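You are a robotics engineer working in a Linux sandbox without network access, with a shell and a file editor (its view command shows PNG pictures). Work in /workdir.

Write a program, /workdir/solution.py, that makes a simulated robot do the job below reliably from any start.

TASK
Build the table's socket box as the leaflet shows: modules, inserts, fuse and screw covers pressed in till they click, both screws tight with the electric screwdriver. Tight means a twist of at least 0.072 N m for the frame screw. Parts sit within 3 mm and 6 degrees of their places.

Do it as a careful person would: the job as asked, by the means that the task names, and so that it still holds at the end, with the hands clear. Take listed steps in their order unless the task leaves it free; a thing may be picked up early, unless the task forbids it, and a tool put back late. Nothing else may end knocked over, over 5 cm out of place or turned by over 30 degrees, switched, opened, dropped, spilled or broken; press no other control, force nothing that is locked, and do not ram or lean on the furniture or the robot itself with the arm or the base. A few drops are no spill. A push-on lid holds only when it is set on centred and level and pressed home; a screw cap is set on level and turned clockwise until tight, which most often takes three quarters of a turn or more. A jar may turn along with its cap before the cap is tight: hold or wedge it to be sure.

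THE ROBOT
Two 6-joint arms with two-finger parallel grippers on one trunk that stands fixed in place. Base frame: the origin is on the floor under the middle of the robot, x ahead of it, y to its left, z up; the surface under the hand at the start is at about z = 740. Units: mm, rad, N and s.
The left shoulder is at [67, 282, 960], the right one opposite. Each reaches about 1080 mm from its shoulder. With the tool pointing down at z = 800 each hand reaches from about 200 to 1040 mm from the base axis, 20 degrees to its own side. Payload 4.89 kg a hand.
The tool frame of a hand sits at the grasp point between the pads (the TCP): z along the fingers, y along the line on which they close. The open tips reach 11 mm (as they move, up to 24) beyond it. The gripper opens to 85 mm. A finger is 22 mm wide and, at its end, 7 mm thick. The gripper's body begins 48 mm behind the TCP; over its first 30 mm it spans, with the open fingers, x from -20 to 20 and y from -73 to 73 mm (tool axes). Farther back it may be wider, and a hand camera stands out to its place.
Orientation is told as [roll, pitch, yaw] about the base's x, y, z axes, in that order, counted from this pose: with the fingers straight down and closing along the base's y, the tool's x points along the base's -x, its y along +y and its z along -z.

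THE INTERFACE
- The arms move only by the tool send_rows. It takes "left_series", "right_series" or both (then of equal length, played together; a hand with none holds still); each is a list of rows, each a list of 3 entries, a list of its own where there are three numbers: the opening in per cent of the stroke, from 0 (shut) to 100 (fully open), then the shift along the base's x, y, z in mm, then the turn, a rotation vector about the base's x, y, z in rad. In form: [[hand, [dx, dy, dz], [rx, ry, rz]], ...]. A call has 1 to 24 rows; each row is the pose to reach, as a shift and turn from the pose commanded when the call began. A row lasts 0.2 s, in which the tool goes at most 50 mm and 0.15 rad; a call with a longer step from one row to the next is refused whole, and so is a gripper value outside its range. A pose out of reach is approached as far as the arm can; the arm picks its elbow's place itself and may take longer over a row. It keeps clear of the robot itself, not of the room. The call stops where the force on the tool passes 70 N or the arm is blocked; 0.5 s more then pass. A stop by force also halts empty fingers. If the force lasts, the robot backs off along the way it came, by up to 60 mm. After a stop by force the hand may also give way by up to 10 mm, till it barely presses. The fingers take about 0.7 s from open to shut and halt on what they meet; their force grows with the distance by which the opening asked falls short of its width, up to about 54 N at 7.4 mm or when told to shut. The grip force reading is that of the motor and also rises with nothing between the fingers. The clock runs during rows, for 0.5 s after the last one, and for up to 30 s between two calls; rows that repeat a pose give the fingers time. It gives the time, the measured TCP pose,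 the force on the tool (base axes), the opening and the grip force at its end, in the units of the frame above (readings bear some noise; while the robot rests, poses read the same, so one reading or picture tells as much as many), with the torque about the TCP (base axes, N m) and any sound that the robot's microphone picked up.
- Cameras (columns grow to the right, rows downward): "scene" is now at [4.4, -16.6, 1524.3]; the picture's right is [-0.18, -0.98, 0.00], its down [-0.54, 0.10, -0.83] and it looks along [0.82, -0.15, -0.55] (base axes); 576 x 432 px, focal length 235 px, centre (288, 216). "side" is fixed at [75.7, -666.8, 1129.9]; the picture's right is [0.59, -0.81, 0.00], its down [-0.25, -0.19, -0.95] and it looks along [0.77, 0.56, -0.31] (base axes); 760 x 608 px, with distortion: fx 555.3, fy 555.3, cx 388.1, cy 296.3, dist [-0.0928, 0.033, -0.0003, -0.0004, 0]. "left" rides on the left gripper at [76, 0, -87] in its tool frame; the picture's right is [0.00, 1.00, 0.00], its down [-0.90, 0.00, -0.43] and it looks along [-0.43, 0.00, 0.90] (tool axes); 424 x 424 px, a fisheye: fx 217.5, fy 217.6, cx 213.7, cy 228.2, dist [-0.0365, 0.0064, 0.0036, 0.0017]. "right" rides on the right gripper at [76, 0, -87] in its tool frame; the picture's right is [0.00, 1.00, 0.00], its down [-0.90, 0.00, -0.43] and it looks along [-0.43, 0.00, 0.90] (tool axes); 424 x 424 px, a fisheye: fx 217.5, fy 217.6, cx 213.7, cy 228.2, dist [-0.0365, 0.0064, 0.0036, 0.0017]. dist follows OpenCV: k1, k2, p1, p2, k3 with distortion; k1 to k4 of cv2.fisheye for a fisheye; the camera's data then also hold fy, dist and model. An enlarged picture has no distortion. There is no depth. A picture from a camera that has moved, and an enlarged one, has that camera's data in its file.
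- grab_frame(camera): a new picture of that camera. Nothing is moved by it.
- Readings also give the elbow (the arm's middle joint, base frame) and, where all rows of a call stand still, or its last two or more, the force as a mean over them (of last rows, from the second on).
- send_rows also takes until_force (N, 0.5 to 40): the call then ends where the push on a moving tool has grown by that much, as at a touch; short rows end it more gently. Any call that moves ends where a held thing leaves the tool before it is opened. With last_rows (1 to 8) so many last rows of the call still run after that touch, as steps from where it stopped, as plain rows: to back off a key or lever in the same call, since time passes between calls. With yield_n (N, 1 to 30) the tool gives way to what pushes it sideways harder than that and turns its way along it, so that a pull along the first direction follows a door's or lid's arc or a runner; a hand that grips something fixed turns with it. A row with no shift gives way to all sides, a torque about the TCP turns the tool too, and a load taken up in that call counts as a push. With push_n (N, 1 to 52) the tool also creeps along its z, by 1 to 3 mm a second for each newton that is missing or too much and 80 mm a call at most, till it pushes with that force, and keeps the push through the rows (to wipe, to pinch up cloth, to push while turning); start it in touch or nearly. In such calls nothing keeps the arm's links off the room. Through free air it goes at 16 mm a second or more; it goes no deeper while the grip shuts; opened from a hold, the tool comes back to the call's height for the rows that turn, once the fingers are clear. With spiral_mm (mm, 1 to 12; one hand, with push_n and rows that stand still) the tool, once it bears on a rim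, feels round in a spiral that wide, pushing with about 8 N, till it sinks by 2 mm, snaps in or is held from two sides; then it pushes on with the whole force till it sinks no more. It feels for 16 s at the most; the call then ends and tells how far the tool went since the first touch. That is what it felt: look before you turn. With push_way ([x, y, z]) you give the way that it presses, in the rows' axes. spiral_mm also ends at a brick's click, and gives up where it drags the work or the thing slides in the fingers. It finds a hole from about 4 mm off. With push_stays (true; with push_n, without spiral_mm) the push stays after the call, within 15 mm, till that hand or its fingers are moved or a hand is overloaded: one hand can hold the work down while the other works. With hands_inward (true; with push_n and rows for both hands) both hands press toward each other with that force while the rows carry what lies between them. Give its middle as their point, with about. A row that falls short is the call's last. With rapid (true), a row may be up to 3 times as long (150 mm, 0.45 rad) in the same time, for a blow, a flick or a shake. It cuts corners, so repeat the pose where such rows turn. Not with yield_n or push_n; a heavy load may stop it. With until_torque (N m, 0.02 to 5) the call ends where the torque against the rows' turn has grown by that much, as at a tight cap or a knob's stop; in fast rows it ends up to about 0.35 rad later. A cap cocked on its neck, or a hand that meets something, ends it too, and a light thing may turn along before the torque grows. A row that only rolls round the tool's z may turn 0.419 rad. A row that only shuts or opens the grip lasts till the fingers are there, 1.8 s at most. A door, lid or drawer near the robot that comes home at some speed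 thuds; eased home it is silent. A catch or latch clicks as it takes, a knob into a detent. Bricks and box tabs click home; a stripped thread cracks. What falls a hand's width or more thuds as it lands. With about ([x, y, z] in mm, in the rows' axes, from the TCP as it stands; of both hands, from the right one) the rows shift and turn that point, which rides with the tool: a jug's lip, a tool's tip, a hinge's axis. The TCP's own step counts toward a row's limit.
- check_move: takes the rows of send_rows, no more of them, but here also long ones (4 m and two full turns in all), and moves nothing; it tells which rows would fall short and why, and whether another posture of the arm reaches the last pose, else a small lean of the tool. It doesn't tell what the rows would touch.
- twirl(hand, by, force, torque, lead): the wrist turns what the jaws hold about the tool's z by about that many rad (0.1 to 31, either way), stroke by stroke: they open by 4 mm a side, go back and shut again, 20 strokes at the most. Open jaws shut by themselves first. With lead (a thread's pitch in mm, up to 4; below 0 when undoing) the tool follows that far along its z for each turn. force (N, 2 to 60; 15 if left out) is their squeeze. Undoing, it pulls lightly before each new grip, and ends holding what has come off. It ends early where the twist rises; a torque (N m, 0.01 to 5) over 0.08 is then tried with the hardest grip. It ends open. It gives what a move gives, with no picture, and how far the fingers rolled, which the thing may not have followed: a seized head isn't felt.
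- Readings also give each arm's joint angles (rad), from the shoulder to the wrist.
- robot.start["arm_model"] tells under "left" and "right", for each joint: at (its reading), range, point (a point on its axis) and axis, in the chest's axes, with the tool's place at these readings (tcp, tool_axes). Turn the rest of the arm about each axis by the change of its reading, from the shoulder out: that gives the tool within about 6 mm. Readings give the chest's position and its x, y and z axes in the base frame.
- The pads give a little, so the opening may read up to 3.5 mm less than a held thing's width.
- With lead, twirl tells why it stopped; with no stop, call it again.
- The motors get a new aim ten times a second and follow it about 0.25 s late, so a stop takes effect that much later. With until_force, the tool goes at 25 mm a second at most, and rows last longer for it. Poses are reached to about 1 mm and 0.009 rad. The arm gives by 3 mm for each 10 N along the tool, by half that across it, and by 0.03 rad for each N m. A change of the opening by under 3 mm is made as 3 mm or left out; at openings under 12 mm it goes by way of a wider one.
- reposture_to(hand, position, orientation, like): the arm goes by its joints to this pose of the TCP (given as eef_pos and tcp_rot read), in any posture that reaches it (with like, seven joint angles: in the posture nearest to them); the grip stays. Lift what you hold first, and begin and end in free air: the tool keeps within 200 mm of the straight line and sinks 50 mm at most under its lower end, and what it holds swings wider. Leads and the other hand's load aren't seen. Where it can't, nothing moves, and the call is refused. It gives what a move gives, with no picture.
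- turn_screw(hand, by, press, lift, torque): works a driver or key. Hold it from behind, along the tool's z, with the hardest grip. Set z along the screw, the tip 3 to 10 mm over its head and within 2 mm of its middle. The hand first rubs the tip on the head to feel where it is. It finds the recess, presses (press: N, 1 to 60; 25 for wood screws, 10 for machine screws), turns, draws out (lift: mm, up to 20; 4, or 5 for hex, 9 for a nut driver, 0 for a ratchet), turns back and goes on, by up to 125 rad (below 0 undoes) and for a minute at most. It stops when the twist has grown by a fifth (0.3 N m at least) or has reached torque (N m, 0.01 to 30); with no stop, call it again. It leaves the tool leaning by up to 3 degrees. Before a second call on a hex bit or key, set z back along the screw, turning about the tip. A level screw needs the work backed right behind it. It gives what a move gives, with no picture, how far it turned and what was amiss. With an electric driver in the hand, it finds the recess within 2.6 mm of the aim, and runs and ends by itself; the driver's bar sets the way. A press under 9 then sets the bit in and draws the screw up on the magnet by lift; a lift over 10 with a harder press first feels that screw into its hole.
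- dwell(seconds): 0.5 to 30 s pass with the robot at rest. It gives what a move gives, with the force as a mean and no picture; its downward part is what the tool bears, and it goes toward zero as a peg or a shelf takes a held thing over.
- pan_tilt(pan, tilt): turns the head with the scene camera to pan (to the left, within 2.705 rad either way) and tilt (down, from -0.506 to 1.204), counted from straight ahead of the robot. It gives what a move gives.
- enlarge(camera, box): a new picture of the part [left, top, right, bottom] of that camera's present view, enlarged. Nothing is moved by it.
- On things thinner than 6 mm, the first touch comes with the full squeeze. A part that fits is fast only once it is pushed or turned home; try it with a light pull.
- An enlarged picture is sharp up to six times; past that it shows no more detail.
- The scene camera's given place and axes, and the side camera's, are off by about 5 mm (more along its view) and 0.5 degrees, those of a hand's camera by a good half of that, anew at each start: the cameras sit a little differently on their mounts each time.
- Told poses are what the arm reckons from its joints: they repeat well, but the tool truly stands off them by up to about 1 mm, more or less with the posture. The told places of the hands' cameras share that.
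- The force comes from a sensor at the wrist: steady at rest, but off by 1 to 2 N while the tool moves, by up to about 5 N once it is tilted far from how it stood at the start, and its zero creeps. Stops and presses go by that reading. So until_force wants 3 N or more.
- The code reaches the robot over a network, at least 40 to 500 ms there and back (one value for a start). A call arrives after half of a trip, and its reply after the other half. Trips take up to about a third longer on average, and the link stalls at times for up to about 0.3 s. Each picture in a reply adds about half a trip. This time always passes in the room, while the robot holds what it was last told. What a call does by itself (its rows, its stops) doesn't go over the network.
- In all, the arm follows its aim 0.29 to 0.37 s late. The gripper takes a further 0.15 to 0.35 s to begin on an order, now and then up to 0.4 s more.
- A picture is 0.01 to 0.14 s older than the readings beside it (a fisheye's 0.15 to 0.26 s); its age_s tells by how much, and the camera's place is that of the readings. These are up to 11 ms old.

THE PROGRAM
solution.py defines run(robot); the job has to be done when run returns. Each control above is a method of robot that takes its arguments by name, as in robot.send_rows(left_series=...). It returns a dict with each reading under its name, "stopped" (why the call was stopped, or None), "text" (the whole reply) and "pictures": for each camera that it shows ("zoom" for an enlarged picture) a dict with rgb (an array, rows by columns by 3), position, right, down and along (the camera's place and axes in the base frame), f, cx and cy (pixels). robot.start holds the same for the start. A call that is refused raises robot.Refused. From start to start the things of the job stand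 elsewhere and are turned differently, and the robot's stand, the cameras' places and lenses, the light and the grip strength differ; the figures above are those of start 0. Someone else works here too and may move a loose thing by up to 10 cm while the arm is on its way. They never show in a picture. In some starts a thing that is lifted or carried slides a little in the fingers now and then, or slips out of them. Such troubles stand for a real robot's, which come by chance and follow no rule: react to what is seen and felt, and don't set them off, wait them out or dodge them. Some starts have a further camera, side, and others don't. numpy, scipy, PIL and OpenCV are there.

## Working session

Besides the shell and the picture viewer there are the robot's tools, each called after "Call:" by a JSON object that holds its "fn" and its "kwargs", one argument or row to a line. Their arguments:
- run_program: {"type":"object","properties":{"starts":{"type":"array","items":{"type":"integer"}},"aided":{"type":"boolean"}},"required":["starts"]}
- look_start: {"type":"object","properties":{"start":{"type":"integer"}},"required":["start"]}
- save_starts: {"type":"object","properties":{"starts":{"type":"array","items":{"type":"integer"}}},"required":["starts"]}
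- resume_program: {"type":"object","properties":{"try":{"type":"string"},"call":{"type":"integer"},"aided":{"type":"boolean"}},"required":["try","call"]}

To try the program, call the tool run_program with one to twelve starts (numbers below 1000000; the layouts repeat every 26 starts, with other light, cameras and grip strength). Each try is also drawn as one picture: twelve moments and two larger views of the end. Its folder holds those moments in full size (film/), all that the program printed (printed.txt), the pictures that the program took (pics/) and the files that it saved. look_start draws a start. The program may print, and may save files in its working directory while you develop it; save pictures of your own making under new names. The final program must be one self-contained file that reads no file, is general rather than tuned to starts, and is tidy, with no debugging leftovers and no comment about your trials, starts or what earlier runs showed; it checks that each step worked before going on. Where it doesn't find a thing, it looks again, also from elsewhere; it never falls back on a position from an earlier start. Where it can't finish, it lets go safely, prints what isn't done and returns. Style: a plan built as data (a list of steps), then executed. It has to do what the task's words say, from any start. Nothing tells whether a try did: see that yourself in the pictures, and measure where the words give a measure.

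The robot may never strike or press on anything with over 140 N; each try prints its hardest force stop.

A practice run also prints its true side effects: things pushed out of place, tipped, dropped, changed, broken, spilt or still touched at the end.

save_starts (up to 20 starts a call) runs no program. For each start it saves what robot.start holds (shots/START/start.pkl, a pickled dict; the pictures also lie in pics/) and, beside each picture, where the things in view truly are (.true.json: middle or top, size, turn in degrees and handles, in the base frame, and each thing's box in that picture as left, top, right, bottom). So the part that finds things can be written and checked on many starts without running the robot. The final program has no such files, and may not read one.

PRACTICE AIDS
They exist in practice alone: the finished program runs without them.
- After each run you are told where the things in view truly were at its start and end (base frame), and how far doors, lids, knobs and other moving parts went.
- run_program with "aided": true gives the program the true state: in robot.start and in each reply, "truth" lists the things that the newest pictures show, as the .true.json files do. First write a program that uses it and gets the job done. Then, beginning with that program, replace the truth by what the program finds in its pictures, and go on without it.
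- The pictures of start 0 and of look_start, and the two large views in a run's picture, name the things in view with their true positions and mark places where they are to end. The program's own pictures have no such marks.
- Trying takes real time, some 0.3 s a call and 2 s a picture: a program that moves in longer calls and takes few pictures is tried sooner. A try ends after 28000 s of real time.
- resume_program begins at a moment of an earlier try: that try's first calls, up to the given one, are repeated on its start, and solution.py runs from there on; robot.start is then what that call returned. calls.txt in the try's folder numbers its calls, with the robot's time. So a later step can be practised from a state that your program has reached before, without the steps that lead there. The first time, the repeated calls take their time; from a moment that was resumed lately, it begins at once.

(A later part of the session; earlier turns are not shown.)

```bash
cd /workdir; cat src/60_grasp.py src/80_plan.py dev/r2.py dev/res.sh dev/mk.sh dev/ed.py dev/off.py
```

```text
# ----------------------------------------------------------------------------
# Choosing grasps. A part that can't be taken straight to its place is set down
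# on the way, turned over or within the other arm's reach, and is taken anew
# ----------------------------------------------------------------------------

SPARE = 8.0         # how much wider than a part the fingers open to take it or to let it go
NIP = 2.7           # how far down the fingers reach on an insert that is to go all the way in with them
REGRASP_COST, FITTING_CARE = 1.2, 2.0


@dataclass
class Grasps:
    """Many grasps of one part: the tool's poses in the part's frame, the widths, and how poor each is."""
    tools: np.ndarray
    widths: np.ndarray
    costs: np.ndarray

    def __getitem__(self, which):
        return Grasps(self.tools[which], self.widths[which], self.costs[which])

    def __add__(self, other):
        return Grasps(*map(np.concatenate, zip(astuple(self), astuple(other))))


@lru_cache(None)
def grasp_balls(width):
    return np.vstack([hand_balls(width + SPARE), hand_balls(width)[:28]])


@lru_cache(None)
def grasps_of(kind):
    rows = []
    for hold in kind.holds:
        face = np.array(list(itertools.product(*(np.arange(a, b + 0.5) for a, b in zip(hold.low, hold.high)))))
        middle, square = face.mean(0), np.cross(hold.closing, X if hold.closing[1] else Y)
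        for sign, angle in itertools.product((1, -1), np.radians(np.arange(0, 360, 15))):
            axes = tool_axes(sign * hold.closing, turn(angle * hold.closing) @ square)
            across, _, along = ((face - middle) @ axes).T
            tips = along.min() + np.arange(1, 36, 0.5)
            for aside in (0, -3.5, 3.5, -7, 7):
                beyond = np.hypot(np.maximum(np.abs(across - aside) - 7, 0), np.maximum(along - tips[:, None] + 4, 0))
                shares = (beyond < 3.6).sum(1) / hold.area
                for share in (share for share in (0.65, 0.82, 1.0) if share <= shares.max()):
                    reach = tips[np.argmax(shares >= share)] - tip_length(hold.width)
                    rows.append((pose(middle + axes @ (aside, 0, reach), axes), hold.width,
                                 hold.cost + 2 * (1 - share) ** 2 + 0.01 * abs(aside)))
    grasps = Grasps(*map(np.array, zip(*rows)))
    room = [(kind.shape.boxes.distance(apply(tool, balls[:, :3])) - balls[:, 3]).min()
            for tool, balls in zip(grasps.tools, (hand_balls(width + SPARE) for width in grasps.widths))]
    return grasps[np.array(room) > 1.5]


def nips_of(kind):
    """Grasps from straight above, by the top edge alone."""
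    rows = [(pose((0, 0, kind.tops[0][2] - NIP + tip_length(hold.width)), tool_axes(sign * hold.closing, -Z)), hold.width, 0.0)
            for hold in kind.holds if not hold.closing[2] for sign in (1, -1)]
    return Grasps(*map(np.array, zip(*rows)))


def pose_costs(side, tools, balls, boxes, care=1.0):
    """How awkward each tool pose is: leaning, far off, near other things; infinite if it won't do."""
    costs, lean = np.full(tools.shape[:-2], np.inf), np.arccos(-tools[..., 2, 2].clip(-1, 1))
    fair = (lean < 1.1) & (np.abs(tools[..., 2, 1]) < 0.2)
    fair[fair] = Posture(side, shifted(tools[fair], 35 * Z)).ok
    room = clearance(side, tools[fair], balls, boxes.grown(1.0))
    posture = Posture(side, tools[fair])
    glance = np.maximum(0.75 - tools[fair][:, 2, :3] @ (0.6, 0, -0.8), 0)
    costs[fair] = np.where(room > 0.4, care * (0.5 * lean[fair] ** 2 + 2 * glance ** 2) + 0.6 / (room.clip(0, 15) + 1)
                           + 0.3 * (np.maximum(posture.stretch - 770, 0) / 38) ** 2
                           + 0.02 * np.abs(posture.roll) + 2 * np.abs(tools[fair][:, 2, 1]), np.inf)
    return costs


def grasp_costs(side, places, grasps, boxes, care=1.0):
    """The cost of each grasp (last index) on a part at each of the places."""
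    costs = np.empty(places.shape[:-2] + grasps.widths.shape)
    for width in np.unique(grasps.widths):
        which = grasps.widths == width
        tools = places[..., None, :, :] @ grasps.tools[which]
        costs[..., which] = pose_costs(side, tools, grasp_balls(width), boxes, care)
    return costs


@dataclass
class Move:
    """One arm takes a part from the source to the target, which is its goal or a stop on the way."""
    side: str
    grasp: Grasps
    source: np.ndarray
    target: np.ndarray
    arrives: bool
    cost: float


def free_places(bench, thing, rests, yaws):
    """Where the thing can stand on the table, clear of all else; and how much room it has there."""
    top, kind = bench.top, thing.kind
    cells = np.stack(np.meshgrid(*map(np.arange, top.CELLS), indexing="ij"), -1)
    ground = np.dstack([top.ORIGIN + top.CELL * cells, np.full(top.CELLS, TABLE + 5)])
    room = np.minimum(bench.boxes(thing).distance(ground), top.inland(ground))
    spots = ground[55:240:8, 160:600:8].reshape(-1, 3)
    way = thing.place[:3, np.abs(thing.place[2, :2]).argmin()]
    places = np.array([pose(spots + (kind.height(rest) - 5) * Z, turn((math.atan2(way[1], way[0]) + yaw) * Z) @ rest)
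                       for rest in rests for yaw in yaws])
    under = (apply(places, kind.shape.boxes.corners().reshape(-1, 3) if kind.shape.size < 100
                   else kind.shape.boxes.points(40))[..., :2] - top.ORIGIN) / top.CELL
    return places, look_up(room[None], 0, under[..., ::-1]).min(-1)


def better_rests(thing):
    """The ways in which the thing may be set down, so that it is no farther from upright than now."""
    rests = thing.kind.rests[:3]
    return [rest for rest in rests if rest is rests[0] or rest[2, 2] > max(thing.place[2, 2] - 0.8, -0.5)]


def stops_on_the_way(bench, thing):
    """Poses in which the part may be set down: the roomiest in each square of the table."""
    places, room = free_places(bench, thing, better_rests(thing), np.arange(12) * math.tau / 12)
    squares = (places[0, :, :2, 3] // (90, 110)) @ (100, 1)
    stops = []
    for square, (turned, free) in itertools.product(set(squares), zip(places, room)):
        free = np.where(squares == square, free, 0)
        stops += [turned[free.argmax()]] if free.max() > 12 else []
    return np.reshape(stops, (-1, 4, 4))


def nearest_stop(bench, arm):
    """Where the arm can set down what it holds, with little effort."""
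    thing = arm.held
    stops = (stops_on_the_way(bench, thing)[:, None] @ thing.kind.alike()).reshape(-1, 4, 4)
    tools = stops @ inverse(thing.seat)
    costs = (pose_costs(arm.side, shifted(tools, 3 * Z), grasp_balls(round(arm.opening)), bench.boxes(thing))
             + np.linalg.norm(tools[:, :3, 3] - arm.tool[:3, 3], axis=1) / 1000)
    if not np.isfinite(costs.min(initial=np.inf)):
        raise Trouble(f"there is no place to set the {thing.name} down")
    return stops[costs.argmin()]


def best_of_each(costs, grasps):
    """The best grasp from each of the best directions."""
    order = [k for k in np.argsort(costs) if np.isfinite(costs[k])]
    _, first = np.unique(grasps.tools[order, :3, :3].round(2).reshape(-1, 9) + 0.0, axis=0, return_index=True)
    return np.array(order, int)[np.sort(first)[:14]]


def plan_move(bench, thing, goal, last=None, fall=0.0):
    """The first of the moves that bring the thing to its goal, in one of the `last` grasps if these are given; or None.

    At a stop on the way, the thing may be let go `fall` mm over the table.
    """
    kind, boxes, grasps = thing.kind, bench.boxes(thing), grasps_of(thing.kind)
    unfit = np.zeros(len(grasps.costs))
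    if last:
        grasps, unfit = grasps + last, np.append(unfit + np.inf, np.zeros(len(last.costs)))
    sources, goals = thing.place @ thing.alike(), goal @ thing.alike()
    taking = np.array([grasp_costs(side, sources, grasps, boxes) + grasps.costs for side in SIDES])
    giving = np.array([grasp_costs(side, goals, grasps, boxes, FITTING_CARE) + grasps.costs + unfit for side in SIDES])
    direct = giving.min(1)
    onward = direct.copy()      # for each arm and grasp, the cost from having the part in hand to the end
    if (taking.min(1) + direct).min() > REGRASP_COST + 0.5:
        stops, lifts = stops_on_the_way(bench, thing), sorted({0, fall})
        bare = np.array([[pose([700, -400, TABLE + kind.height(rest) + lift], turn(yaw * Z) @ rest) for yaw in (0, 1.6, 3.1, 4.7)]
                         for rest in better_rests(thing) for lift in lifts])
        stages = [taking.min((0, 1)), *(grasp_costs("right", bare, grasps, Boxes()).min(1) + grasps.costs), direct.min(0)]
        few = np.unique(np.concatenate([best_of_each(a + b, grasps) for a, b in itertools.combinations(stages, 2)]))
        costs = np.array([[grasp_costs(side, shifted(stops, lift * Z), grasps[few], boxes) + grasps.costs[few]
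                           for side in SIDES] for lift in lifts])
        stops, resuming, halting = shifted(stops, fall * Z), costs[0], costs[-1]
        detour = sum(np.linalg.norm(stops[:, :3, 3] - end[:3, 3], axis=1) for end in (thing.place, goal)) / 3000
        for _ in range(3 if halting.size else 0):
            from_stop = (resuming + onward[:, None, few]).min((0, 2)) + detour + REGRASP_COST
            by_stop = halting + from_stop[:, None]
            onward[:, few] = np.minimum(direct[:, few], by_stop.min(1))
    total = taking.min(1) + onward
    if not np.isfinite(total.min()):
        return None
    arm, k = np.unravel_index(total.argmin(), total.shape)
    arrives = onward[arm, k] == direct[arm, k]
    target = goals[giving[arm, :, k].argmin()] if arrives else stops[by_stop[arm, :, few.searchsorted(k)].argmin()]
    return Move(list(SIDES)[arm], grasps[k], sources[taking[arm, :, k].argmin()], target, arrives, total.min())


# ----------------------------------------------------------------------------
# The plan
# ----------------------------------------------------------------------------

@dataclass
class Step:
    """One step of the job: a skill, the thing that it works on, and where on which other thing that belongs."""
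    skill: callable
    thing: str
    base: str = None
    seat: np.ndarray = None

    def __str__(self):
        return f"{self.skill.__name__.replace('_', ' ')} the {self.thing}"

    def perform(self, bench):
        self.skill(bench, bench[self.thing], *([bench[self.base], self.seat] if self.base else []))


PLAN = [
    Step(choose_place, "housing"),
    Step(fit_in, "inlet", "housing", pose((-SLOT_X, 0, 7), turn(math.pi * Z))),
    Step(fit_in, "grommet", "housing", pose((SLOT_X, 0, 7))),
    Step(fit_in, "switch", "housing", pose((BAYS[0], 0, 10))),
    Step(fit_in, "mains 1", "housing", pose((BAYS[1], 0, 10))),
    Step(fit_in, "mains 2", "housing", pose((BAYS[2], 0, 10))),
    Step(fit_in, "charger", "housing", pose((BAYS[3], 0, 10))),
    Step(fit_carrier, "grey carrier", "housing", pose((BAYS[4], 0, 10))),
    Step(fit_carrier, "beige carrier", "housing", pose((BAYS[5], 0, 10))),
    Step(fit_in, "fuse", "switch", pose((FUSE_X, 0, 14))),
    Step(fit_in, "blue insert", "grey carrier", pose((-POCKET_X, 0, 12))),
    Step(fit_in, "yellow insert", "grey carrier", pose((POCKET_X, 0, 12))),
    Step(fit_in, "purple insert", "beige carrier", pose((-POCKET_X, 0, 12))),
    Step(fit_in, "green insert", "beige carrier", pose((POCKET_X, 0, 12))),
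    Step(fit_in, "frame", "housing", pose((0, 0, 25.5))),
    Step(put_in, "screw 1", "frame", pose((-SCREW_X, 0, 3.9))),
    Step(put_in, "screw 2", "frame", pose((SCREW_X, 0, 3.9))),
    Step(tighten, "screw 1", "frame", pose((-SCREW_X, 0, -0.3))),
    Step(tighten, "screw 2", "frame", pose((SCREW_X, 0, -0.3))),
    Step(put_in, "driver", "stand", DRIVER_SEAT),
    Step(fit_in, "cover 1", "frame", pose((-SCREW_X, 0, 10.5))),
    Step(fit_in, "cover 2", "frame", pose((SCREW_X, 0, 10.5))),
]
OFFSETS = (0, 0, 60, -60, 30, -30)     # from how far aside the table is looked over, at each attempt


def carry_out(bench, step):
    """Does the step; after a trouble, with emptied hands and a new look at the table, it tries again."""
    for attempt, offset in enumerate(OFFSETS):
        try:
            if attempt or bench.top is None:
                for arm in bench.arms.values():
                    empty_hand(bench, arm)
                bench.survey(offset)
            step.perform(bench)
            return True
        except Trouble as trouble:
            print(f"{step}: {trouble}")
    return False


def run(robot):
    bench, steps = Bench(robot), list(PLAN)
    while steps and carry_out(bench, steps[0]):
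        steps.pop(0)
    for arm in bench.arms.values():
        with suppress(Trouble):
            empty_hand(bench, arm)
        with suppress(Trouble):
            bench.park(arm)
    print("Not done: " + "; ".join(map(str, steps)) if steps else "The socket box is built.")
VERBOSE=1
def run(robot):
    b=restore(robot,RUN,CK) if RUN else Bench(Counting(robot))
    if 'FIX' in globals(): exec(FIX)
    for k,st in list(enumerate(PLAN))[FROM:UPTO]:
        if b.top is not None: checkpoint(b,f'{k} {st}')
        if not carry_out(b,st): print('FAILED at',k,st); break
    else: print('ALL DONE')
    for arm in b.arms.values():
        with suppress(Trouble): empty_hand(b, arm)
        with suppress(Trouble): b.park(arm)
    checkpoint(b,'end')
# usage: res.sh file RUN CK [extra python]
cd /workdir; (echo; echo "RUN,CK='$2',$3"; echo "$4") > /tmp/res.py; sh dev/mk.sh $1 /tmp/res.py
cd /workdir; cat src/*.py "$@" > solution.py; python3 -c "import solution"
def sub(p,a,b,n=1):
    p='/workdir/src/'+[f for f in __import__('os').listdir('/workdir/src') if f.startswith(p)][0]
    s=open(p).read(); assert a in s,(p,a); assert n==0 or s.count(a)==1,('many',p,a); open(p,'w').write(s.replace(a,b))
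exec(open('/workdir/dev/lib.py').read())
class R0:
    start={}; Refused=RuntimeError
def bench_at(run,n):
    return restore(R0(),run,n)
def top_plot(b,extra=(),out='/workdir/pics/m.png',k=0.8):
    im=np.dstack([b.top.on_table*90+40]*3).astype('u1'); im=cv2.resize(im,None,fx=2*k,fy=2*k)
    def px(p): return np.int32((p[...,:2]-TopView.ORIGIN)[...,::-1]*k)
    for c in b.boxes().corners(): cv2.polylines(im,[cv2.convexHull(px(c))],True,(255,255,255),1)
    for bx in extra:
        for c in bx.corners(): cv2.polylines(im,[cv2.convexHull(px(c))],True,(0,0,255),1)
    cv2.imwrite(out,im[::-1,::-1])
```

```bash
cd /workdir; cat src/70_skills.py
```

```text
# ----------------------------------------------------------------------------
# Handling: taking things, setting them down and lining them up
# ----------------------------------------------------------------------------

HOVER = 6.0     # how high a part waits over its place while the camera lines it up


def highest(boxes):
    return boxes.corners()[..., 2].max()


def take(bench, thing, move):
    """Takes the thing in the planned grasp and lifts it clear."""
    arm, grasp, shape = bench.arms[move.side], move.grasp, thing.kind.shape
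    thing.put(move.source, thing.base)
    tool = thing.place @ grasp.tools
    hover = highest(bench.whole(thing).boxes.moved(thing.place)) + HOVER - balls_floor(tool, grasp_balls(grasp.widths))
    bench.spread(arm, grasp.widths + SPARE)
    bench.travel(arm, shifted(tool, hover * Z))
    middle = point_of(thing.place, shape.middle) if shape.size < 100 else point_of(tool, (0, 0, 20))
    bench.confirm(thing, [arm.photo(middle, shape.size / 2 + 8)])
    tool = thing.place @ grasp.tools
    arm.reach(shifted(tool, hover * Z))
    floor = balls_floor(tool, hand_balls(grasp.widths + SPARE)) - TABLE
    if hover < HOVER + NIP + 0.5 and floor > 5:     # for so slight a hold, a touch of the top tells the height
        arm.grip(0)
        met = arm.touch(HOVER + 5, 0.8)
        if met is None:
            raise Trouble(f"the fingers don't meet the {thing.name}")
        error = met - tip_length(0) - highest(shape.boxes.moved(thing.place))
        note(f"  top touch {error:.2f}", 2)
        thing.put(shifted(thing.place, error * Z), thing.base)
        tool = shifted(tool, error * Z)
        arm.reach(shifted(tool, hover * Z))
        arm.grip(grasp.widths + SPARE)
    met = arm.touch(hover + (floor + 6) * (floor < 5), force=4)
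    note(f"  take: touched {met and round(met + floor - tool[2, 3], 1)} floor {floor:.1f} force {arm.force.round(0)}", 2)
    if floor < 5 and met and abs(met + floor - tool[2, 3]) < 2:     # so near the table, its touch tells the height best
        thing.put(shifted(thing.place, (met + floor - tool[2, 3]) * Z))
        arm.reach(thing.place @ grasp.tools)
    elif met or floor < 5:
        raise Trouble(f"the fingers did not get down to the {thing.name}")
    width = arm.grip(0)
    note(f"  take: width {width:.1f} force {arm.force.round(0)} seat {(inverse(arm.tool) @ thing.place - inverse(grasp.tools))[:3, 3].round(1)}", 2)
    if abs(width - grasp.widths) > min(2.5, grasp.widths / 2):
        arm.grip(grasp.widths + SPARE)
        raise Trouble(f"the fingers missed the {thing.name}")
    lift = 10 + (thing.kind.sink if thing.base else 0)
    thing.base, thing.seat, arm.held = arm, inverse(grasp.tools), thing
    arm.rise(lift, 5)


def see_held(bench, arm, pictures):
    """Finds how the held thing sits between the fingers, in which it may have slid."""
    thing = arm.held
    shape, views, before = bench.whole(thing), [View(picture, bench.boxes(thing)) for picture in pictures], thing.place
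    place, support = locate_held(shape, before, views)
    note(f"  #{shot(f'held {thing.name} {support:.2f}', views[-1], shape, before, place)} held {support:.2f} {((place - before)[:3, 3] @ arm.tool[:3, :3]).round(1)} {np.degrees(turn_vector(place[:3, :3] @ before[:3, :3].T) @ arm.tool[:3, 1]):.1f} {true_of(arm, thing, place)}", 1 + (support > thing.kind.seen + 0.1 and gap(place, before)[0] < 1.5))
    if support < thing.kind.seen - 0.15:
        raise Trouble(f"the {thing.name} does not show between the fingers")
    thing.put(place, arm)


def let_go(bench, arm, base=None):
    thing, balls = arm.held, grasp_balls(round(arm.opening))
    thing.put(thing.place, base)
    arm.held = None
    arm.grip(arm.opening + SPARE)
    arm.rise(highest(bench.whole(thing).boxes.moved(thing.place)) + 2 * HOVER - balls_floor(arm.tool, balls))


def set_down(bench, arm, target):
    """Stands the held thing on the table."""
    thing, over, shape = arm.held, shifted(target, 10 * Z), arm.held.kind.shape
    bench.travel(arm, over @ inverse(thing.seat))
    with suppress(Trouble):
        see_held(bench, arm, [arm.photo(point_of(thing.place, shape.middle), shape.size / 2 + 10)])
    arm.reach(over @ inverse(thing.seat), 5)
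    touched = arm.feel(20, 1.2)
    note(f"  set down {touched} {thing.place[2, 3] - target[2, 3]:.1f}", 2)
    if not touched:
        raise Trouble(f"the {thing.name} did not come down on the table")
    let_go(bench, arm)
    thing.put(thing.kind.rested(thing.place))


def shove(bench, thing):
    """Pushes a thing that lies too near others to be gripped out into the open, with the shut fingers."""
    boxes, balls, body = bench.boxes(thing), hand_balls(0), thing.kind.shape.boxes.moved(thing.place).points(8)
    middle, best = body.mean(0), (np.inf, None)
    for way in heading(np.radians(np.arange(0, 360, 15))):
        path = np.arange(0, 200, 10)[:, None] * way
        passing = boxes.distance(body + path[:, None]).min(1)
        path = path[np.minimum.accumulate(passing) > min(passing[0], 3) - 1.5]
        room = np.minimum(boxes.distance(middle + path + 20 * Z), bench.top.inland(middle + path))
        steps = np.argmax(room - 0.15 * path @ way)
        axes = leanings()[np.abs(np.sin(2 * np.arccos((leanings()[:, :, 1] @ way).clip(-1, 1)))) < 0.1]
        hands = balls[:, :3] @ axes.swapaxes(1, 2)
        floors = (hands[..., 2] - balls[:, 3]).min(1)
        low = hands[..., 2] - balls[:, 3] - floors[:, None] < body[:, 2].max() - TABLE
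        back = np.where(low, hands @ way + balls[:, 3], -99).max(1) + ((middle - body) @ way).max() + 3
        aside = np.cross(way, Z)
        tools = pose(middle * (1, 1, 0) + (TABLE + 1.5 - floors)[:, None] * Z - back[:, None] * way
                     - (tip_length(0) * axes[:, :, 2] @ aside)[:, None] * aside, axes)
        for side in SIDES if steps else ():
            costs = pose_costs(side, shifted(tools, path[:steps + 1, None]), balls, boxes).max(0)
            costs += (0.15 * path[steps] @ way - room[steps]) / 20
            best = min(best, (costs.min(), (side, tools[costs.argmin()], path[steps])), key=lambda pair: pair[0])
    if best[1] is None:
        raise Trouble(f"no hand gets at the {thing.name}")
    side, tool, shift = best[1]
    note(f"shove {thing.name} {side} {shift.round(0)} cost {best[0]:.2f}")
    arm, hover = bench.arms[side], body[:, 2].max() - TABLE + HOVER
    bench.spread(arm, 0)
    bench.travel(arm, shifted(tool, hover * Z))
    if arm.touch(hover + 8, force=4) is None or arm.tool[2, 3] > tool[2, 3] + 1:
        raise Trouble(f"the fingers did not get down beside the {thing.name}")
    arm.rise(1)
    arm.line(shifted(arm.aim, shift + 3 * unit(shift)), 5, until_force=10)
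    thing.put(shifted(thing.place, (arm.tool - tool)[:3, 3] * (1, 1, 0) - 3 * unit(shift)))
    arm.reach(shifted(arm.aim, -3 * unit(shift)))
    arm.rise(hover + HOVER)


def fetch(bench, thing, goal, last=None):
    """Gets the thing into a hand that can bring it to the goal; gives that arm and the goal for it."""
    if isinstance(thing.base, Arm):
        return thing.base, goal
    for _ in range(5):
        if thing.base is None:
            bench.inspect(thing)
        move = plan_move(bench, thing, goal, last) or plan_move(bench, thing, goal, last, 6)
        if move is None:
            shove(bench, thing)
            continue
        note(f"{thing.name}: {describe(move)}")
        arm = bench.arms[move.side]
        take(bench, thing, move)
        if move.arrives:
            return arm, move.target
        set_down(bench, arm, move.target)
    raise Trouble(f"the {thing.name} can't be brought to its place")


def bring_near(bench, thing, limit):
    """If an arm has to stretch farther than the limit for some part of the thing, it is set down nearer."""
    def farthest(places):
        points = np.abs(apply(places, thing.kind.shape.boxes.points(40))[..., :2])
        return np.linalg.norm(points - np.abs(ARM_BASE[:2]), axis=-1).max(-1)

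    bench.inspect(thing)
    if farthest(thing.place) < limit:
        return
    places, room = free_places(bench, thing, [UPRIGHT], np.arange(-2, 3) * 0.1)
    costs = (np.maximum(farthest(places) - (limit - 70), 0) + 2 * np.maximum(35 - room, 0)
             + 0.1 * np.linalg.norm((places - thing.place)[..., :3, 3], axis=-1) + np.where(room < 10, np.inf, 0))
    goal = places[np.unravel_index(costs.argmin(), costs.shape)]
    note(f"bring near {thing.name} {farthest(thing.place):.0f} > {farthest(goal):.0f} at {goal[:2, 3]} cost {costs.min():.0f}")
    if np.isfinite(costs.min()) and farthest(goal) < farthest(thing.place):
        set_down(bench, *fetch(bench, thing, goal))
        bench.inspect(thing)


def choose_place(bench, housing):
    bring_near(bench, housing, 965)


def line_up(bench, arm, base, seat):
    """Holds the thing at this seat on the base, by what the hand's camera shows of both."""
    thing, root, shape = arm.held, base.root, arm.held.kind.shape
    bench.travel(arm, base.place @ seat @ inverse(thing.seat))
    for _ in range(4):
        foot = thing.place[:3, 3] - thing.kind.height(UPRIGHT) * Z
        pictures = [arm.photo(foot, min(shape.size / 2, 40) + 22)]
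        if shape.size > 100:
            pictures.append(arm.photo(point_of(thing.place, shape.middle), 70))
        see_held(bench, arm, pictures)
        bench.confirm(root, pictures, 4.0)
        if base is not root:
            sights = [(View(pictures[0], bench.boxes(base)), bench.whole(base))]
            place, support = fit(sights, base.place, firmness(Z, 0.3, 0.5 / base.kind.shape.size, 0.05, 0.001), (5, 3, 2))
            note(f"  base {support:.2f} {(place - base.place)[:3, 3].round(1)}", 2)
            base.put(place, base.base)
        distance, angle = gap(base.place @ seat, thing.place)
        note(f"  line up {(base.place @ seat - thing.place)[:3, 3].round(2)} {angle:.3f}", 2)
        arm.reach(base.place @ seat @ inverse(thing.seat))
        if distance < 1.5 and angle < 0.02:
            return


def aim_bit(bench, arm, base, seat):
    """Holds the driver at this seat on the base. Its body hides the bit from the hand's camera,
    so a touch beside the place tells the bit's height, and the head's camera the rest."""
    driver, root, ground, target = arm.held, base.root, base.base or base, base.place @ seat
    aside = math.copysign(13, (inverse(ground.place) @ target)[0, 3]) * ground.place[:3, 0]
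    bench.travel(arm, shifted(target, aside + HOVER * Z) @ inverse(driver.seat))
    if arm.touch(35) is None:
        raise Trouble(f"the bit does not meet the {ground.name}")
    error = highest(ground.kind.shape.boxes.moved(ground.place)) - driver.place[2, 3]
    note(f"  bit height {error:.1f}")
    driver.put(shifted(driver.place, error * Z), arm)
    arm.reach(shifted(target, aside) @ inverse(driver.seat))
    arm.reach(target @ inverse(driver.seat))
    picture = bench.head.photo(target[:3, 3] + 20 * Z, arm)
    view = View(picture, bench.boxes(root))
    place, score = locate(bench.whole(root), root.place, [view], 24, 0.02, lift=0.1)
    note(f"  #{shot(f'head {root.name} {score:.2f}', view, bench.whole(root), root.place, place)} head {root.name} {score:.2f} {(place - root.place)[:3, 3].round(1)}", 1 + (score > 0.6))
    picture.place = shifted(picture.place, (target - place @ inverse(root.place) @ target)[:3, 3])
    place, support = locate(driver.kind.shape, driver.place, [View(picture)], 10, 0, lift=0.1)
    note(f"  #{shot(f'head driver {support:.2f}', View(picture), driver.kind.shape, driver.place, place)} head driver {support:.2f} {(place - driver.place)[:3, 3].round(1)} {(1000 * turn_vector(place[:3, :3] @ driver.place[:3, :3].T)).round(0)}", 1)
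    if min(score, support) < 0.4:
        raise Trouble(f"the driver and the {root.name} don't show together")
    driver.put(shifted(driver.place, (place - driver.place)[:3, 3]), arm)
    arm.reach(target @ inverse(driver.seat))


# ----------------------------------------------------------------------------
# Assembling: putting parts in, pressing them home and driving the screws
# ----------------------------------------------------------------------------

def put_in(bench, thing, base, seat):
    """Puts the thing into its place on the base, as far as it goes lightly."""
    kind = thing.kind
    if thing.base is base:
        return
    goal = shifted(base.place @ seat, (kind.sink - kind.guided) * Z)
    arm, target = fetch(bench, thing, goal)
    seat = seat @ inverse(goal) @ target
    (aim_bit if thing.name == "driver" else line_up)(bench, arm, base, shifted(seat, (kind.sink + HOVER) * Z))

    def sunk():
        return kind.sink - (inverse(base.place @ seat) @ thing.place)[2, 3]

    depths = np.arange(1, kind.sink - sunk() + 2, 0.5)
    room = clearance(arm.side, shifted(arm.tool, -depths[:, None] * Z), grasp_balls(round(arm.opening)), bench.boxes(thing))
    deepest = sunk() + depths[np.argmax(np.append(room, 0) < 1) - 1]
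    arm.heard = ""
    touched = arm.feel(deepest - sunk())
    note(f"  in: touched {touched} sunk {sunk():.1f} of {deepest:.1f} force {arm.force.round(0)} {arm.heard}")
    stalls = 0
    while sunk() < max(0.6 * kind.guided - 1.5, kind.guided - 7):
        if stalls == 2:
            raise Trouble(f"the {thing.name} does not go in")
        before = arm.tool
        arm.push(8, **({"spiral_mm": 3} if stalls else {}))
        stalls += before[2, 3] - arm.tool[2, 3] < 1
        note(f"  push {stalls}: sunk {sunk():.1f} moved {(arm.tool - before)[:3, 3].round(1)} {(arm.stopped or '')[30:60]} {arm.heard}")
    thing.clicked = "snap" in arm.heard
    standing = shifted(seat, (kind.sink - sunk()) * Z)
    base.root.put(shifted(base.root.place, (thing.place - base.place @ standing)[:3, 3] * (1, 1, 0)))
    let_go(bench, arm, base)
    thing.seat = standing if kind.tops else seat


def finger_on(bench, thing, point):
    """An arm and its pose for pressing with the finger tips on this point of the thing."""
    balls, axes = hand_balls(thing.kind.pressing), thing.place[:3, :3] @ leanings()
    tips = balls[:28, :3] @ axes.swapaxes(1, 2)
    low = tips[..., 2] < tips[..., 2].min(1, keepdims=True) + 0.5
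    touch = (tips * low[..., None]).sum(1) / low.sum(1)[:, None] - 1.5 * Z
    tools = pose(point_of(thing.place, point) - touch, axes)
    square = np.abs(leanings()[:, :2, 1]).max(1) > 0.99
    costs = {arm: pose_costs(side, shifted(tools, 2.5 * Z), balls, bench.boxes(), 2) + np.where(square, 0, np.inf)
             + 0.1 * (arm.aim[0, 3] < 500) + 0.05 * np.abs(Posture(side, tools).roll - Posture(side, arm.aim).roll)
             for side, arm in bench.arms.items()}
    arm = min(costs, key=lambda arm: costs[arm].min())
    if not np.isfinite(costs[arm].min()):
        raise Trouble(f"no finger gets to the {thing.name}")
    return arm, tools[costs[arm].argmin()]


def press(bench, thing, seat):
    """Presses the thing home with the finger tips, ever harder, till it clicks or is down."""
    kind, standing = thing.kind, thing.seat[2, 3] - seat[2, 3]
    home = shifted(thing.seat, -standing * Z)
    for point in kind.tops:
        thing.seat = home
        arm, tool = finger_on(bench, thing, point)
        thing.seat = shifted(home, standing * Z)
        over = highest(kind.shape.boxes.moved(thing.place)) + HOVER - point_of(thing.base.place @ home, point)[2]
        bench.spread(arm, kind.pressing)
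        bench.travel(arm, shifted(tool, over * Z))
        arm.heard = ""
        touched = arm.feel(over + 6)
        height = first = arm.tool[2, 3] - tool[2, 3]
        for force in (20, 30, 40, 52) if touched else ():
            arm.push(force)
            height = arm.tool[2, 3] - tool[2, 3]
            thing.clicked |= "snap" in arm.heard
            if height < 1.5 and (thing.clicked or not kind.clicks):
                break
        note(f"  press {arm.side} lean {np.degrees(np.arccos(-tool[2, 2])):.0f}: first {first:.1f}, at {touched and force} N {height:.1f} {arm.force.round(0)} {arm.heard}")
        arm.reach(shifted(tool, over * Z))
        if not touched:
            thing.lose()
            raise Trouble(f"the {thing.name} is not in its place")
        if height > 2.2 or kind.clicks and not thing.clicked:
            raise Trouble(f"the {thing.name} does not go home")
    thing.seat = home


def fit_in(bench, thing, base, seat):
    put_in(bench, thing, base, seat)
    press(bench, thing, seat)


def find_left_pocket(bench, carrier):
    """Tells the carrier's pockets apart, which look alike: an insert comes to rest higher in its own, on the catch."""
    insert, seats = bench[LEFT_INSERTS[carrier.name]], [pose((x, 0, 12)) for x in (-POCKET_X, POCKET_X)]
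    carrier.keyed = False
    bring_near(bench, carrier, 905)
    goal = shifted(carrier.place @ seats[0], 5 * Z)
    arm, target = fetch(bench, insert, goal, nips_of(insert.kind))
    heights = []
    for seat in seats:
        line_up(bench, arm, carrier, shifted(seat @ inverse(goal) @ target, (insert.kind.sink + HOVER) * Z))
        over = arm.aim
        heights.append(None if arm.touch(insert.kind.sink + HOVER - 5) else arm.touch(8, 0.6))
        if heights[-1] is None:
            raise Trouble(f"the {insert.name} does not go into the {carrier.name}")
        note(f"  pocket {heights[-1]:.2f} {insert.place[2, 3] - (carrier.place @ seat)[2, 3]:.2f} {arm.heard}")
        arm.reach(over)
    set_down(bench, arm, nearest_stop(bench, arm))
    if not 0.6 < abs(heights[0] - heights[1]) < 2.2:
        raise Trouble(f"the pockets of the {carrier.name} can't be told apart")
    carrier.put(carrier.place @ carrier.alike()[np.argmax(heights)])
    carrier.keyed = True


def fit_carrier(bench, carrier, base, seat):
    if carrier.base is not base:
        find_left_pocket(bench, carrier)
    fit_in(bench, carrier, base, seat)


# Where the bit feels for a screw's recess; the head's camera tells least about the way ahead.
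SEARCH = [(x, y, 0) for y in (0, 1.5, -1.5) for x in (0, -2, 2, -4, 4, -6, 6)[:5 if y else 7]]


def driver_over(screw):
    """The driver's poses over the screw's head, at every heading."""
    return pose(point_of(screw.place, (0, 0, 9.5 + HOVER))) @ screw.kind.alike()


def take_driver(bench, driver):
    """Takes the driver from its stand, in a grasp with which the arm gets to both screws."""
    grasps, boxes = grasps_of(driver.kind), bench.boxes(driver)
    stages = [driver.place[None], shifted(driver.place, driver.kind.sink * Z)[None]]
    stages += [driver_over(bench[name]) for name in ("screw 1", "screw 2")]
    costs = {side: grasps.costs * 4 + sum(grasp_costs(side, places, grasps, boxes).min(0) for places in stages)
             for side in SIDES}
    side = min(costs, key=lambda side: costs[side].min())
    if not np.isfinite(costs[side].min()):
        raise Trouble("no arm gets both to the driver and to the screws")
    move = Move(side, grasps[costs[side].argmin()], driver.place, driver.place, True, costs[side].min())
    note(f"driver: {describe(move)}")
    take(bench, driver, move)


def draw_out(arm, free_force, free_torque):
    """Lifts the bit out of a screw. The twist that is left clamps it there, so the hand yields to that while it pulls lightly."""
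    lowest = arm.tool[2, 3]
    for k in range(30):
        pull, twist = (free_force - arm.force)[2], (arm.torque - free_torque)[2]
        note(f"    draw {arm.tool[2, 3] - lowest:.1f} pull {pull:.1f} twist {twist:.2f}", 2)
        if arm.tool[2, 3] > lowest + RECESS and pull < 2.5:
            return
        lift, spin = np.clip(0.45 * (4.5 + k / 10 - pull), -1, 5), np.clip(0.025 * twist, -0.008, 0.008)
        arm.line(twisted(arm.aim, np.concatenate([lift * Z, spin * Z]), arm.aim[:3, 3]))
    raise Trouble("the bit sticks in the screw")


def tighten(bench, screw, base, seat):
    """Presses the driver's bit into the screw. That starts the motor, and its clutch clicks once the screw is tight."""
    driver = bench["driver"]
    if not isinstance(driver.base, Arm):
        take_driver(bench, driver)
    arm, places = driver.base, driver_over(screw)
    tools = places @ inverse(driver.seat)
    costs = (pose_costs(arm.side, tools, grasp_balls(round(arm.opening)), bench.boxes(driver))
             + 0.1 * np.abs(Posture(arm.side, tools).roll - Posture(arm.side, arm.aim).roll))
    hover = inverse(screw.place) @ places[costs.argmin()]
    aim_bit(bench, arm, screw, hover)
    aimed, head = arm.aim, point_of(screw.place, (0, 0, 9.5))[2]
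    for nudge in SEARCH:
        arm.reach(shifted(aimed, nudge))
        arm.heard, free = "", (arm.force, arm.torque)
        at = (driver.place - screw.place)[:2, 3]
        arm.touch(HOVER + 13, 0.8)
        depth = head - driver.place[2, 3]
        for k in range(5 if 1 < depth < 7.3 else 0):
            arm.push(12, rows=8)
            if "click" in arm.heard:
                break
        height = driver.place[2, 3] - point_of(base.place @ seat, (0, 0, 9.5 - RECESS))[2]
        note(f"  tighten nudge {nudge} at {at.round(1)} depth {depth:.1f} height {height:.1f} {arm.heard} {arm.force}")
        draw_out(arm, *free)
        arm.reach(shifted(aimed, nudge))
        if "click" in arm.heard and abs(height) < 2.5:
            screw.seat = shifted(screw.seat, (seat - screw.seat)[2, 3] * Z)
            return
    raise Trouble(f"the {screw.name} does not tighten")


def empty_hand(bench, arm):
    """Lifts the hand out of a trouble, and puts down what it still holds."""
    thing = arm.held
    if thing and arm.grip(0) < min(hold.width for hold in thing.kind.holds) / 2:
        arm.held = None
        thing.lose()
    with suppress(Trouble):
        arm.rise(30 if arm.tool[2, 3] < TABLE + 150 else 0)
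    if arm.held is bench["driver"]:
        put_in(bench, arm.held, bench["stand"], DRIVER_SEAT)
    elif arm.held:
        set_down(bench, arm, nearest_stop(bench, arm))
```

```bash
cd /workdir; cat dev/e15.py; cat dev/lib.py; cat dev/t29.py; cat dev/d.py; ls runs | tail -30; du -sh runs; df -h /workdir | tail -1
```

```text
VERBOSE=0
def run(robot):
    b=restore(robot,RUN,CK); c=b['beige carrier']; t=b['purple insert']; b.inspect(c)
    seats=[pose((x,0,12)) for x in (-POCKET_X,POCKET_X)]
    put_in(b,t,c,seats[0]); arm=b.arms['left']; checkpoint(b,'in pocket')
    k=0
    for trial,(w,gentle,delta) in enumerate([(17,0,.2),(17,0,.2),(15,0,.2),(15,0,.2),(17,1,.2),(17,1,.2),(15,1,.2),(15,1,.2),(17,0,.7),(17,0,.7),(15,0,.7),(15,0,.7),(17,1,.7),(17,1,.7),(17,0,1.2),(17,0,1.2)]):
        t.put(c.place@seats[k],c)
        def aim():
            tools=[c.place@pose((seats[k][0,3],0,22+tip_length(w)),tool_axes(s*(Y if w==17 else X),-Z)) for s in (1,-1)]
            return min(tools,key=lambda T:abs(Posture('left',T).roll))
        b.spread(arm,0); b.travel(arm,shifted(aim(),10*Z)); b.confirm(c,[arm.photo(c.place[:3,3]+15*Z,40)]); tool=aim(); arm.reach(shifted(tool,8*Z))
        top=arm.touch(12,0.8)-tip_length(0)
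        arm.reach(shifted(tool,8*Z)); arm.grip(w+5)
        face=arm.touch(12,0.8); op=arm.opening
        arm.line(shifted(arm.aim,2*Z)); arm.line(shifted(arm.aim,(face+delta-arm.tool[2,3])*Z))
        z=arm.tool[2,3]
        w1=arm.grip(w-3 if gentle else 0); f1=arm.force.copy(); dz=arm.tool[2,3]-z; ff=robot_last(arm)
        start=arm.aim
        ok=arm.line(shifted(start,28*Z),4); w2=arm.opening; f2=robot_last(arm)
        print(trial,'pocket',k,(w,gentle,delta),f'protrudes {top-face+tip_length(op):.2f} over {z-face:.2f} w {w1} ff {ff} dz {dz:.1f} F {f1.round(0)} lifted {ok} w {w2} ff {f2}',end=' ')
        if ok and w2>w-2.5 and f2>5:
            arm.reach(shifted(arm.aim,c.place[:3,:3]@(seats[1-k]-seats[k])[:3,3]))
            met=arm.touch(20,1.5); print('down',met and round(met-z,2),end='')
            k=1-k
        print()
        arm.grip(w+6); arm.rise(15)
    checkpoint(b,'end')
def robot_last(arm): return arm.robot.last[arm.side+'_finger_force']
import glob,pickle,sys,json,os,time
exec('\n'.join(open(f).read() for f in sorted(glob.glob('/workdir/src/*.py'))))
np.set_printoptions(suppress=True,precision=2,linewidth=170)
def pic(d): return Picture(d['rgb'],d['place'],d['f'],d['centre'],d['tool'],d['opening'])
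def load(folder):
    d=pickle.load(open(folder+'/data.pkl','rb'))
    return [pic(p) for p in d['survey']],{s:[pic(p) for p in v] for s,v in d['fingers'].items()}
def sheet(ims,cols,out='/workdir/pics/m.png',size=None,rot=False,labels=None):
    ims=[np.ascontiguousarray(i[::-1,::-1] if rot else i) for i in ims]
    if size: ims=[cv2.resize(i,(size,int(size*i.shape[0]/i.shape[1])),interpolation=cv2.INTER_AREA if size<i.shape[1] else cv2.INTER_CUBIC) for i in ims]
    H=max(i.shape[0] for i in ims);W=max(i.shape[1] for i in ims)
    M=np.zeros(((len(ims)+cols-1)//cols*H,cols*W,3),np.uint8)
    for k,im in enumerate(ims):
        if labels: im=im.copy(); cv2.putText(im,str(labels[k]),(3,12),0,0.4,(255,255,0),1)
        M[k//cols*H:k//cols*H+im.shape[0],k%cols*W:k%cols*W+im.shape[1]]=im
    cv2.imwrite(out,M[:,:,::-1])
def truths(s):
    T={}
    for f in glob.glob(f'/workdir/shots/{s}/pics/*.true.json'):
        for t in json.load(open(f))['things']: T[(t['name'],tuple(t['centre']))]=t
    return list(T.values())
def draw(view,shape,place,im=None,k=2,col=(255,255,0),gamma=1):
    if im is None: im=cv2.resize((255*(view.picture.rgb/255.)**gamma).astype('u1'),None,fx=k,fy=k,interpolation=cv2.INTER_CUBIC)
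    pts,ac,w=view.outline(shape,place)
    for p,ww in zip(view.picture.project(pts),w):
        cv2.circle(im,tuple(np.round(((p+.5)*k-.5)*8).astype(int)),6,col if ww>0.5 else (0,255,255),-1,cv2.LINE_AA,3)
    return im
NAMES={'socket':'housing','power':'inlet','cable':'grommet','trim':'frame','switch':'switch','mains':'mains','charger':'charger','grey':'grey carrier','beige':'beige carrier','blue':'blue insert','yellow':'yellow insert','purple':'purple insert','green':'green insert','fuse':'fuse','frame':'screw','screw':'cover'}
def true_pose(t):
    name=NAMES[t['name'].split()[0]]; k=KINDS[name]; yaw=math.radians(t['yaw'])+(math.pi if t['tilt']>45 else 0)
    R=turn(yaw*Z)@k.rests[0]
    return name,pose([*t['centre'][:2],TABLE+k.height(k.rests[0])],R)
def fix_of(p):
    q=Picture(p.rgb,inverse(p.tool)@p.place,p.f,p.centre,pose(),p.opening)
    v=View(q); v.blockers=Boxes(); S=[(v,finger_shape())]
    g=search(S,[pose()],grid([X,Y,Z],9,0.9),0.9)
    g,sup=fit(S,g,firmness(Z,3,0.004,3,0.004),expected=pose())
    return inverse(q.place)@inverse(g)@q.place,sup
def survey_of(s):
    f=f'/workdir/dev/survey{s}.pkl'
    if not os.path.exists(f):
        S,F=load(f'/workdir/runs/013_start{s}')
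        for i,side in enumerate(SIDES):
            fix,sup=fix_of(F[side][0]); print(s,side,fix[:3,3],round(sup,2))
            for p in S[6*i:6*i+6]: p.place=p.place@fix
        pickle.dump([dict(rgb=p.rgb,place=p.place,f=p.f,centre=p.centre,tool=p.tool,opening=p.opening) for p in S],open(f,'wb'))
    S=[pic(d) for d in pickle.load(open(f,'rb'))]
    for i in (0,6):
        w=np.median(np.vstack([p.rgb[120:300:4,120:300:4].reshape(-1,3) for p in S[i:i+6]]),0)+3
        for p in S[i:i+6]: p.table=w
    return S
def closeups(folder):
    places,out=pickle.load(open(folder+'/data.pkl','rb'))
    return places,[(n,side,Picture(**d)) for n,side,d in out]
def kind_of(n): return KINDS[n.rstrip(' 12')]
def others_of(places,*names): return sum((kind_of(n).shape.boxes.moved(P) for n,P in places.items() if n not in names and P is not None),Boxes())
def replay(run,n):
    d=pickle.load(open((glob.glob(f'/workdir/runs/{run}') or glob.glob(f'/workdir/runs/{run}*'))[-1]+f'/d{n:03d}.pkl','rb'))
    v=View(Picture(**d['picture'])); v.blockers=Boxes(*d['blockers']); s=Shape(1); s.edges,s.spots,s.colours,s.boxes=d['edges'].astype(float),d['spots'].astype(float),d['colours'],Boxes(*d['boxes'])
    return v,s,d['guess'],d['place'],d['label']
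def rests_data():
    out=[]
    for f in sorted(glob.glob('/workdir/runs/04[6-9]*/rests.pkl')):
        for name,k,place,views,tr in pickle.load(open(f,'rb')):
            vs=[]
            for d in views:
                v=View(Picture(**d['picture'])); v.blockers=Boxes(*d['blockers']); vs.append(v)
            out.append((name,k,place,vs,tr))
    return out
def crop(v,place,r=22,size=200):
    q=v.picture.project(place[:3,3]); s=v.picture.scale(place[:3,3])*r
    M=np.array([[size/2/s,0,size/2-q[0]*size/2/s],[0,size/2/s,size/2-q[1]*size/2/s]])
    return cv2.warpAffine((255*(v.picture.rgb/255.)**0.75).astype('u1'),M,(size,size),flags=cv2.INTER_CUBIC)
exec(open('/workdir/dev/lib.py').read())
rng=np.random.default_rng(1)
for name,k,place,vs,tr in rests_data()[int(sys.argv[1])::2]:
    kind=kind_of(name); DEBUG[:]=[place]; t=time.time()
    guess=pose(place[:3,3]+rng.uniform(-6,6,3),turn(rng.uniform(0,6)*Z)@kind.rests[0])
    print(name,k,end=" ",flush=True)
    p,s,lead=recognise(kind,kind.shape,kind.laid(guess,kind.rests),vs,24)
    print('      ',(p-place)[:3,3].round(1),f'{time.time()-t:.0f}s') if np.linalg.norm((p-place)[:3,3])>3 or time.time()-t>30 else None
    for v in vs: v.picture.cache.clear()
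import sys,glob,cv2,numpy as np,os
run=sorted(glob.glob('/workdir/runs/*'),key=os.path.getmtime)[-1] if sys.argv[1]=='-' else glob.glob(f'/workdir/runs/{sys.argv[1]}*')[-1]
fs=sorted(glob.glob(run+'/d*.jpg')); ids=[]
for a in sys.argv[2].split(','):
    ids+=list(range(int(a.split(':')[0]),int(a.split(':')[1])+1)) if ':' in a else [int(a)]
ims=[cv2.imread(fs[i]) for i in ids if i<len(fs)]; size=int(sys.argv[3]) if len(sys.argv)>3 else 400; cols=min(len(ims),1600//size)
M=np.zeros(((len(ims)+cols-1)//cols*size,cols*size,3),'u1')
for k,im in enumerate(ims): M[k//cols*size:(k//cols+1)*size,k%cols*size:(k%cols+1)*size]=cv2.resize(im,(size,size),interpolation=cv2.INTER_AREA)
cv2.imwrite('/workdir/pics/m.png',M)
039_start6
040_start6
041_start6
042_start6
043_start6
044_start6
045_start0
045_start1
045_start2
045_start3
046_start10
046_start14
046_start15
046_start4
046_start8
046_start9
047_start0
047_start1
047_start10
047_start11
047_start12
047_start2
047_start3
047_start4
047_start5
047_start7
047_start8
047_start9
048_start5
049_start11
3.0G	runs
/dev/vda        252G  4.6G   77G   6% /
```

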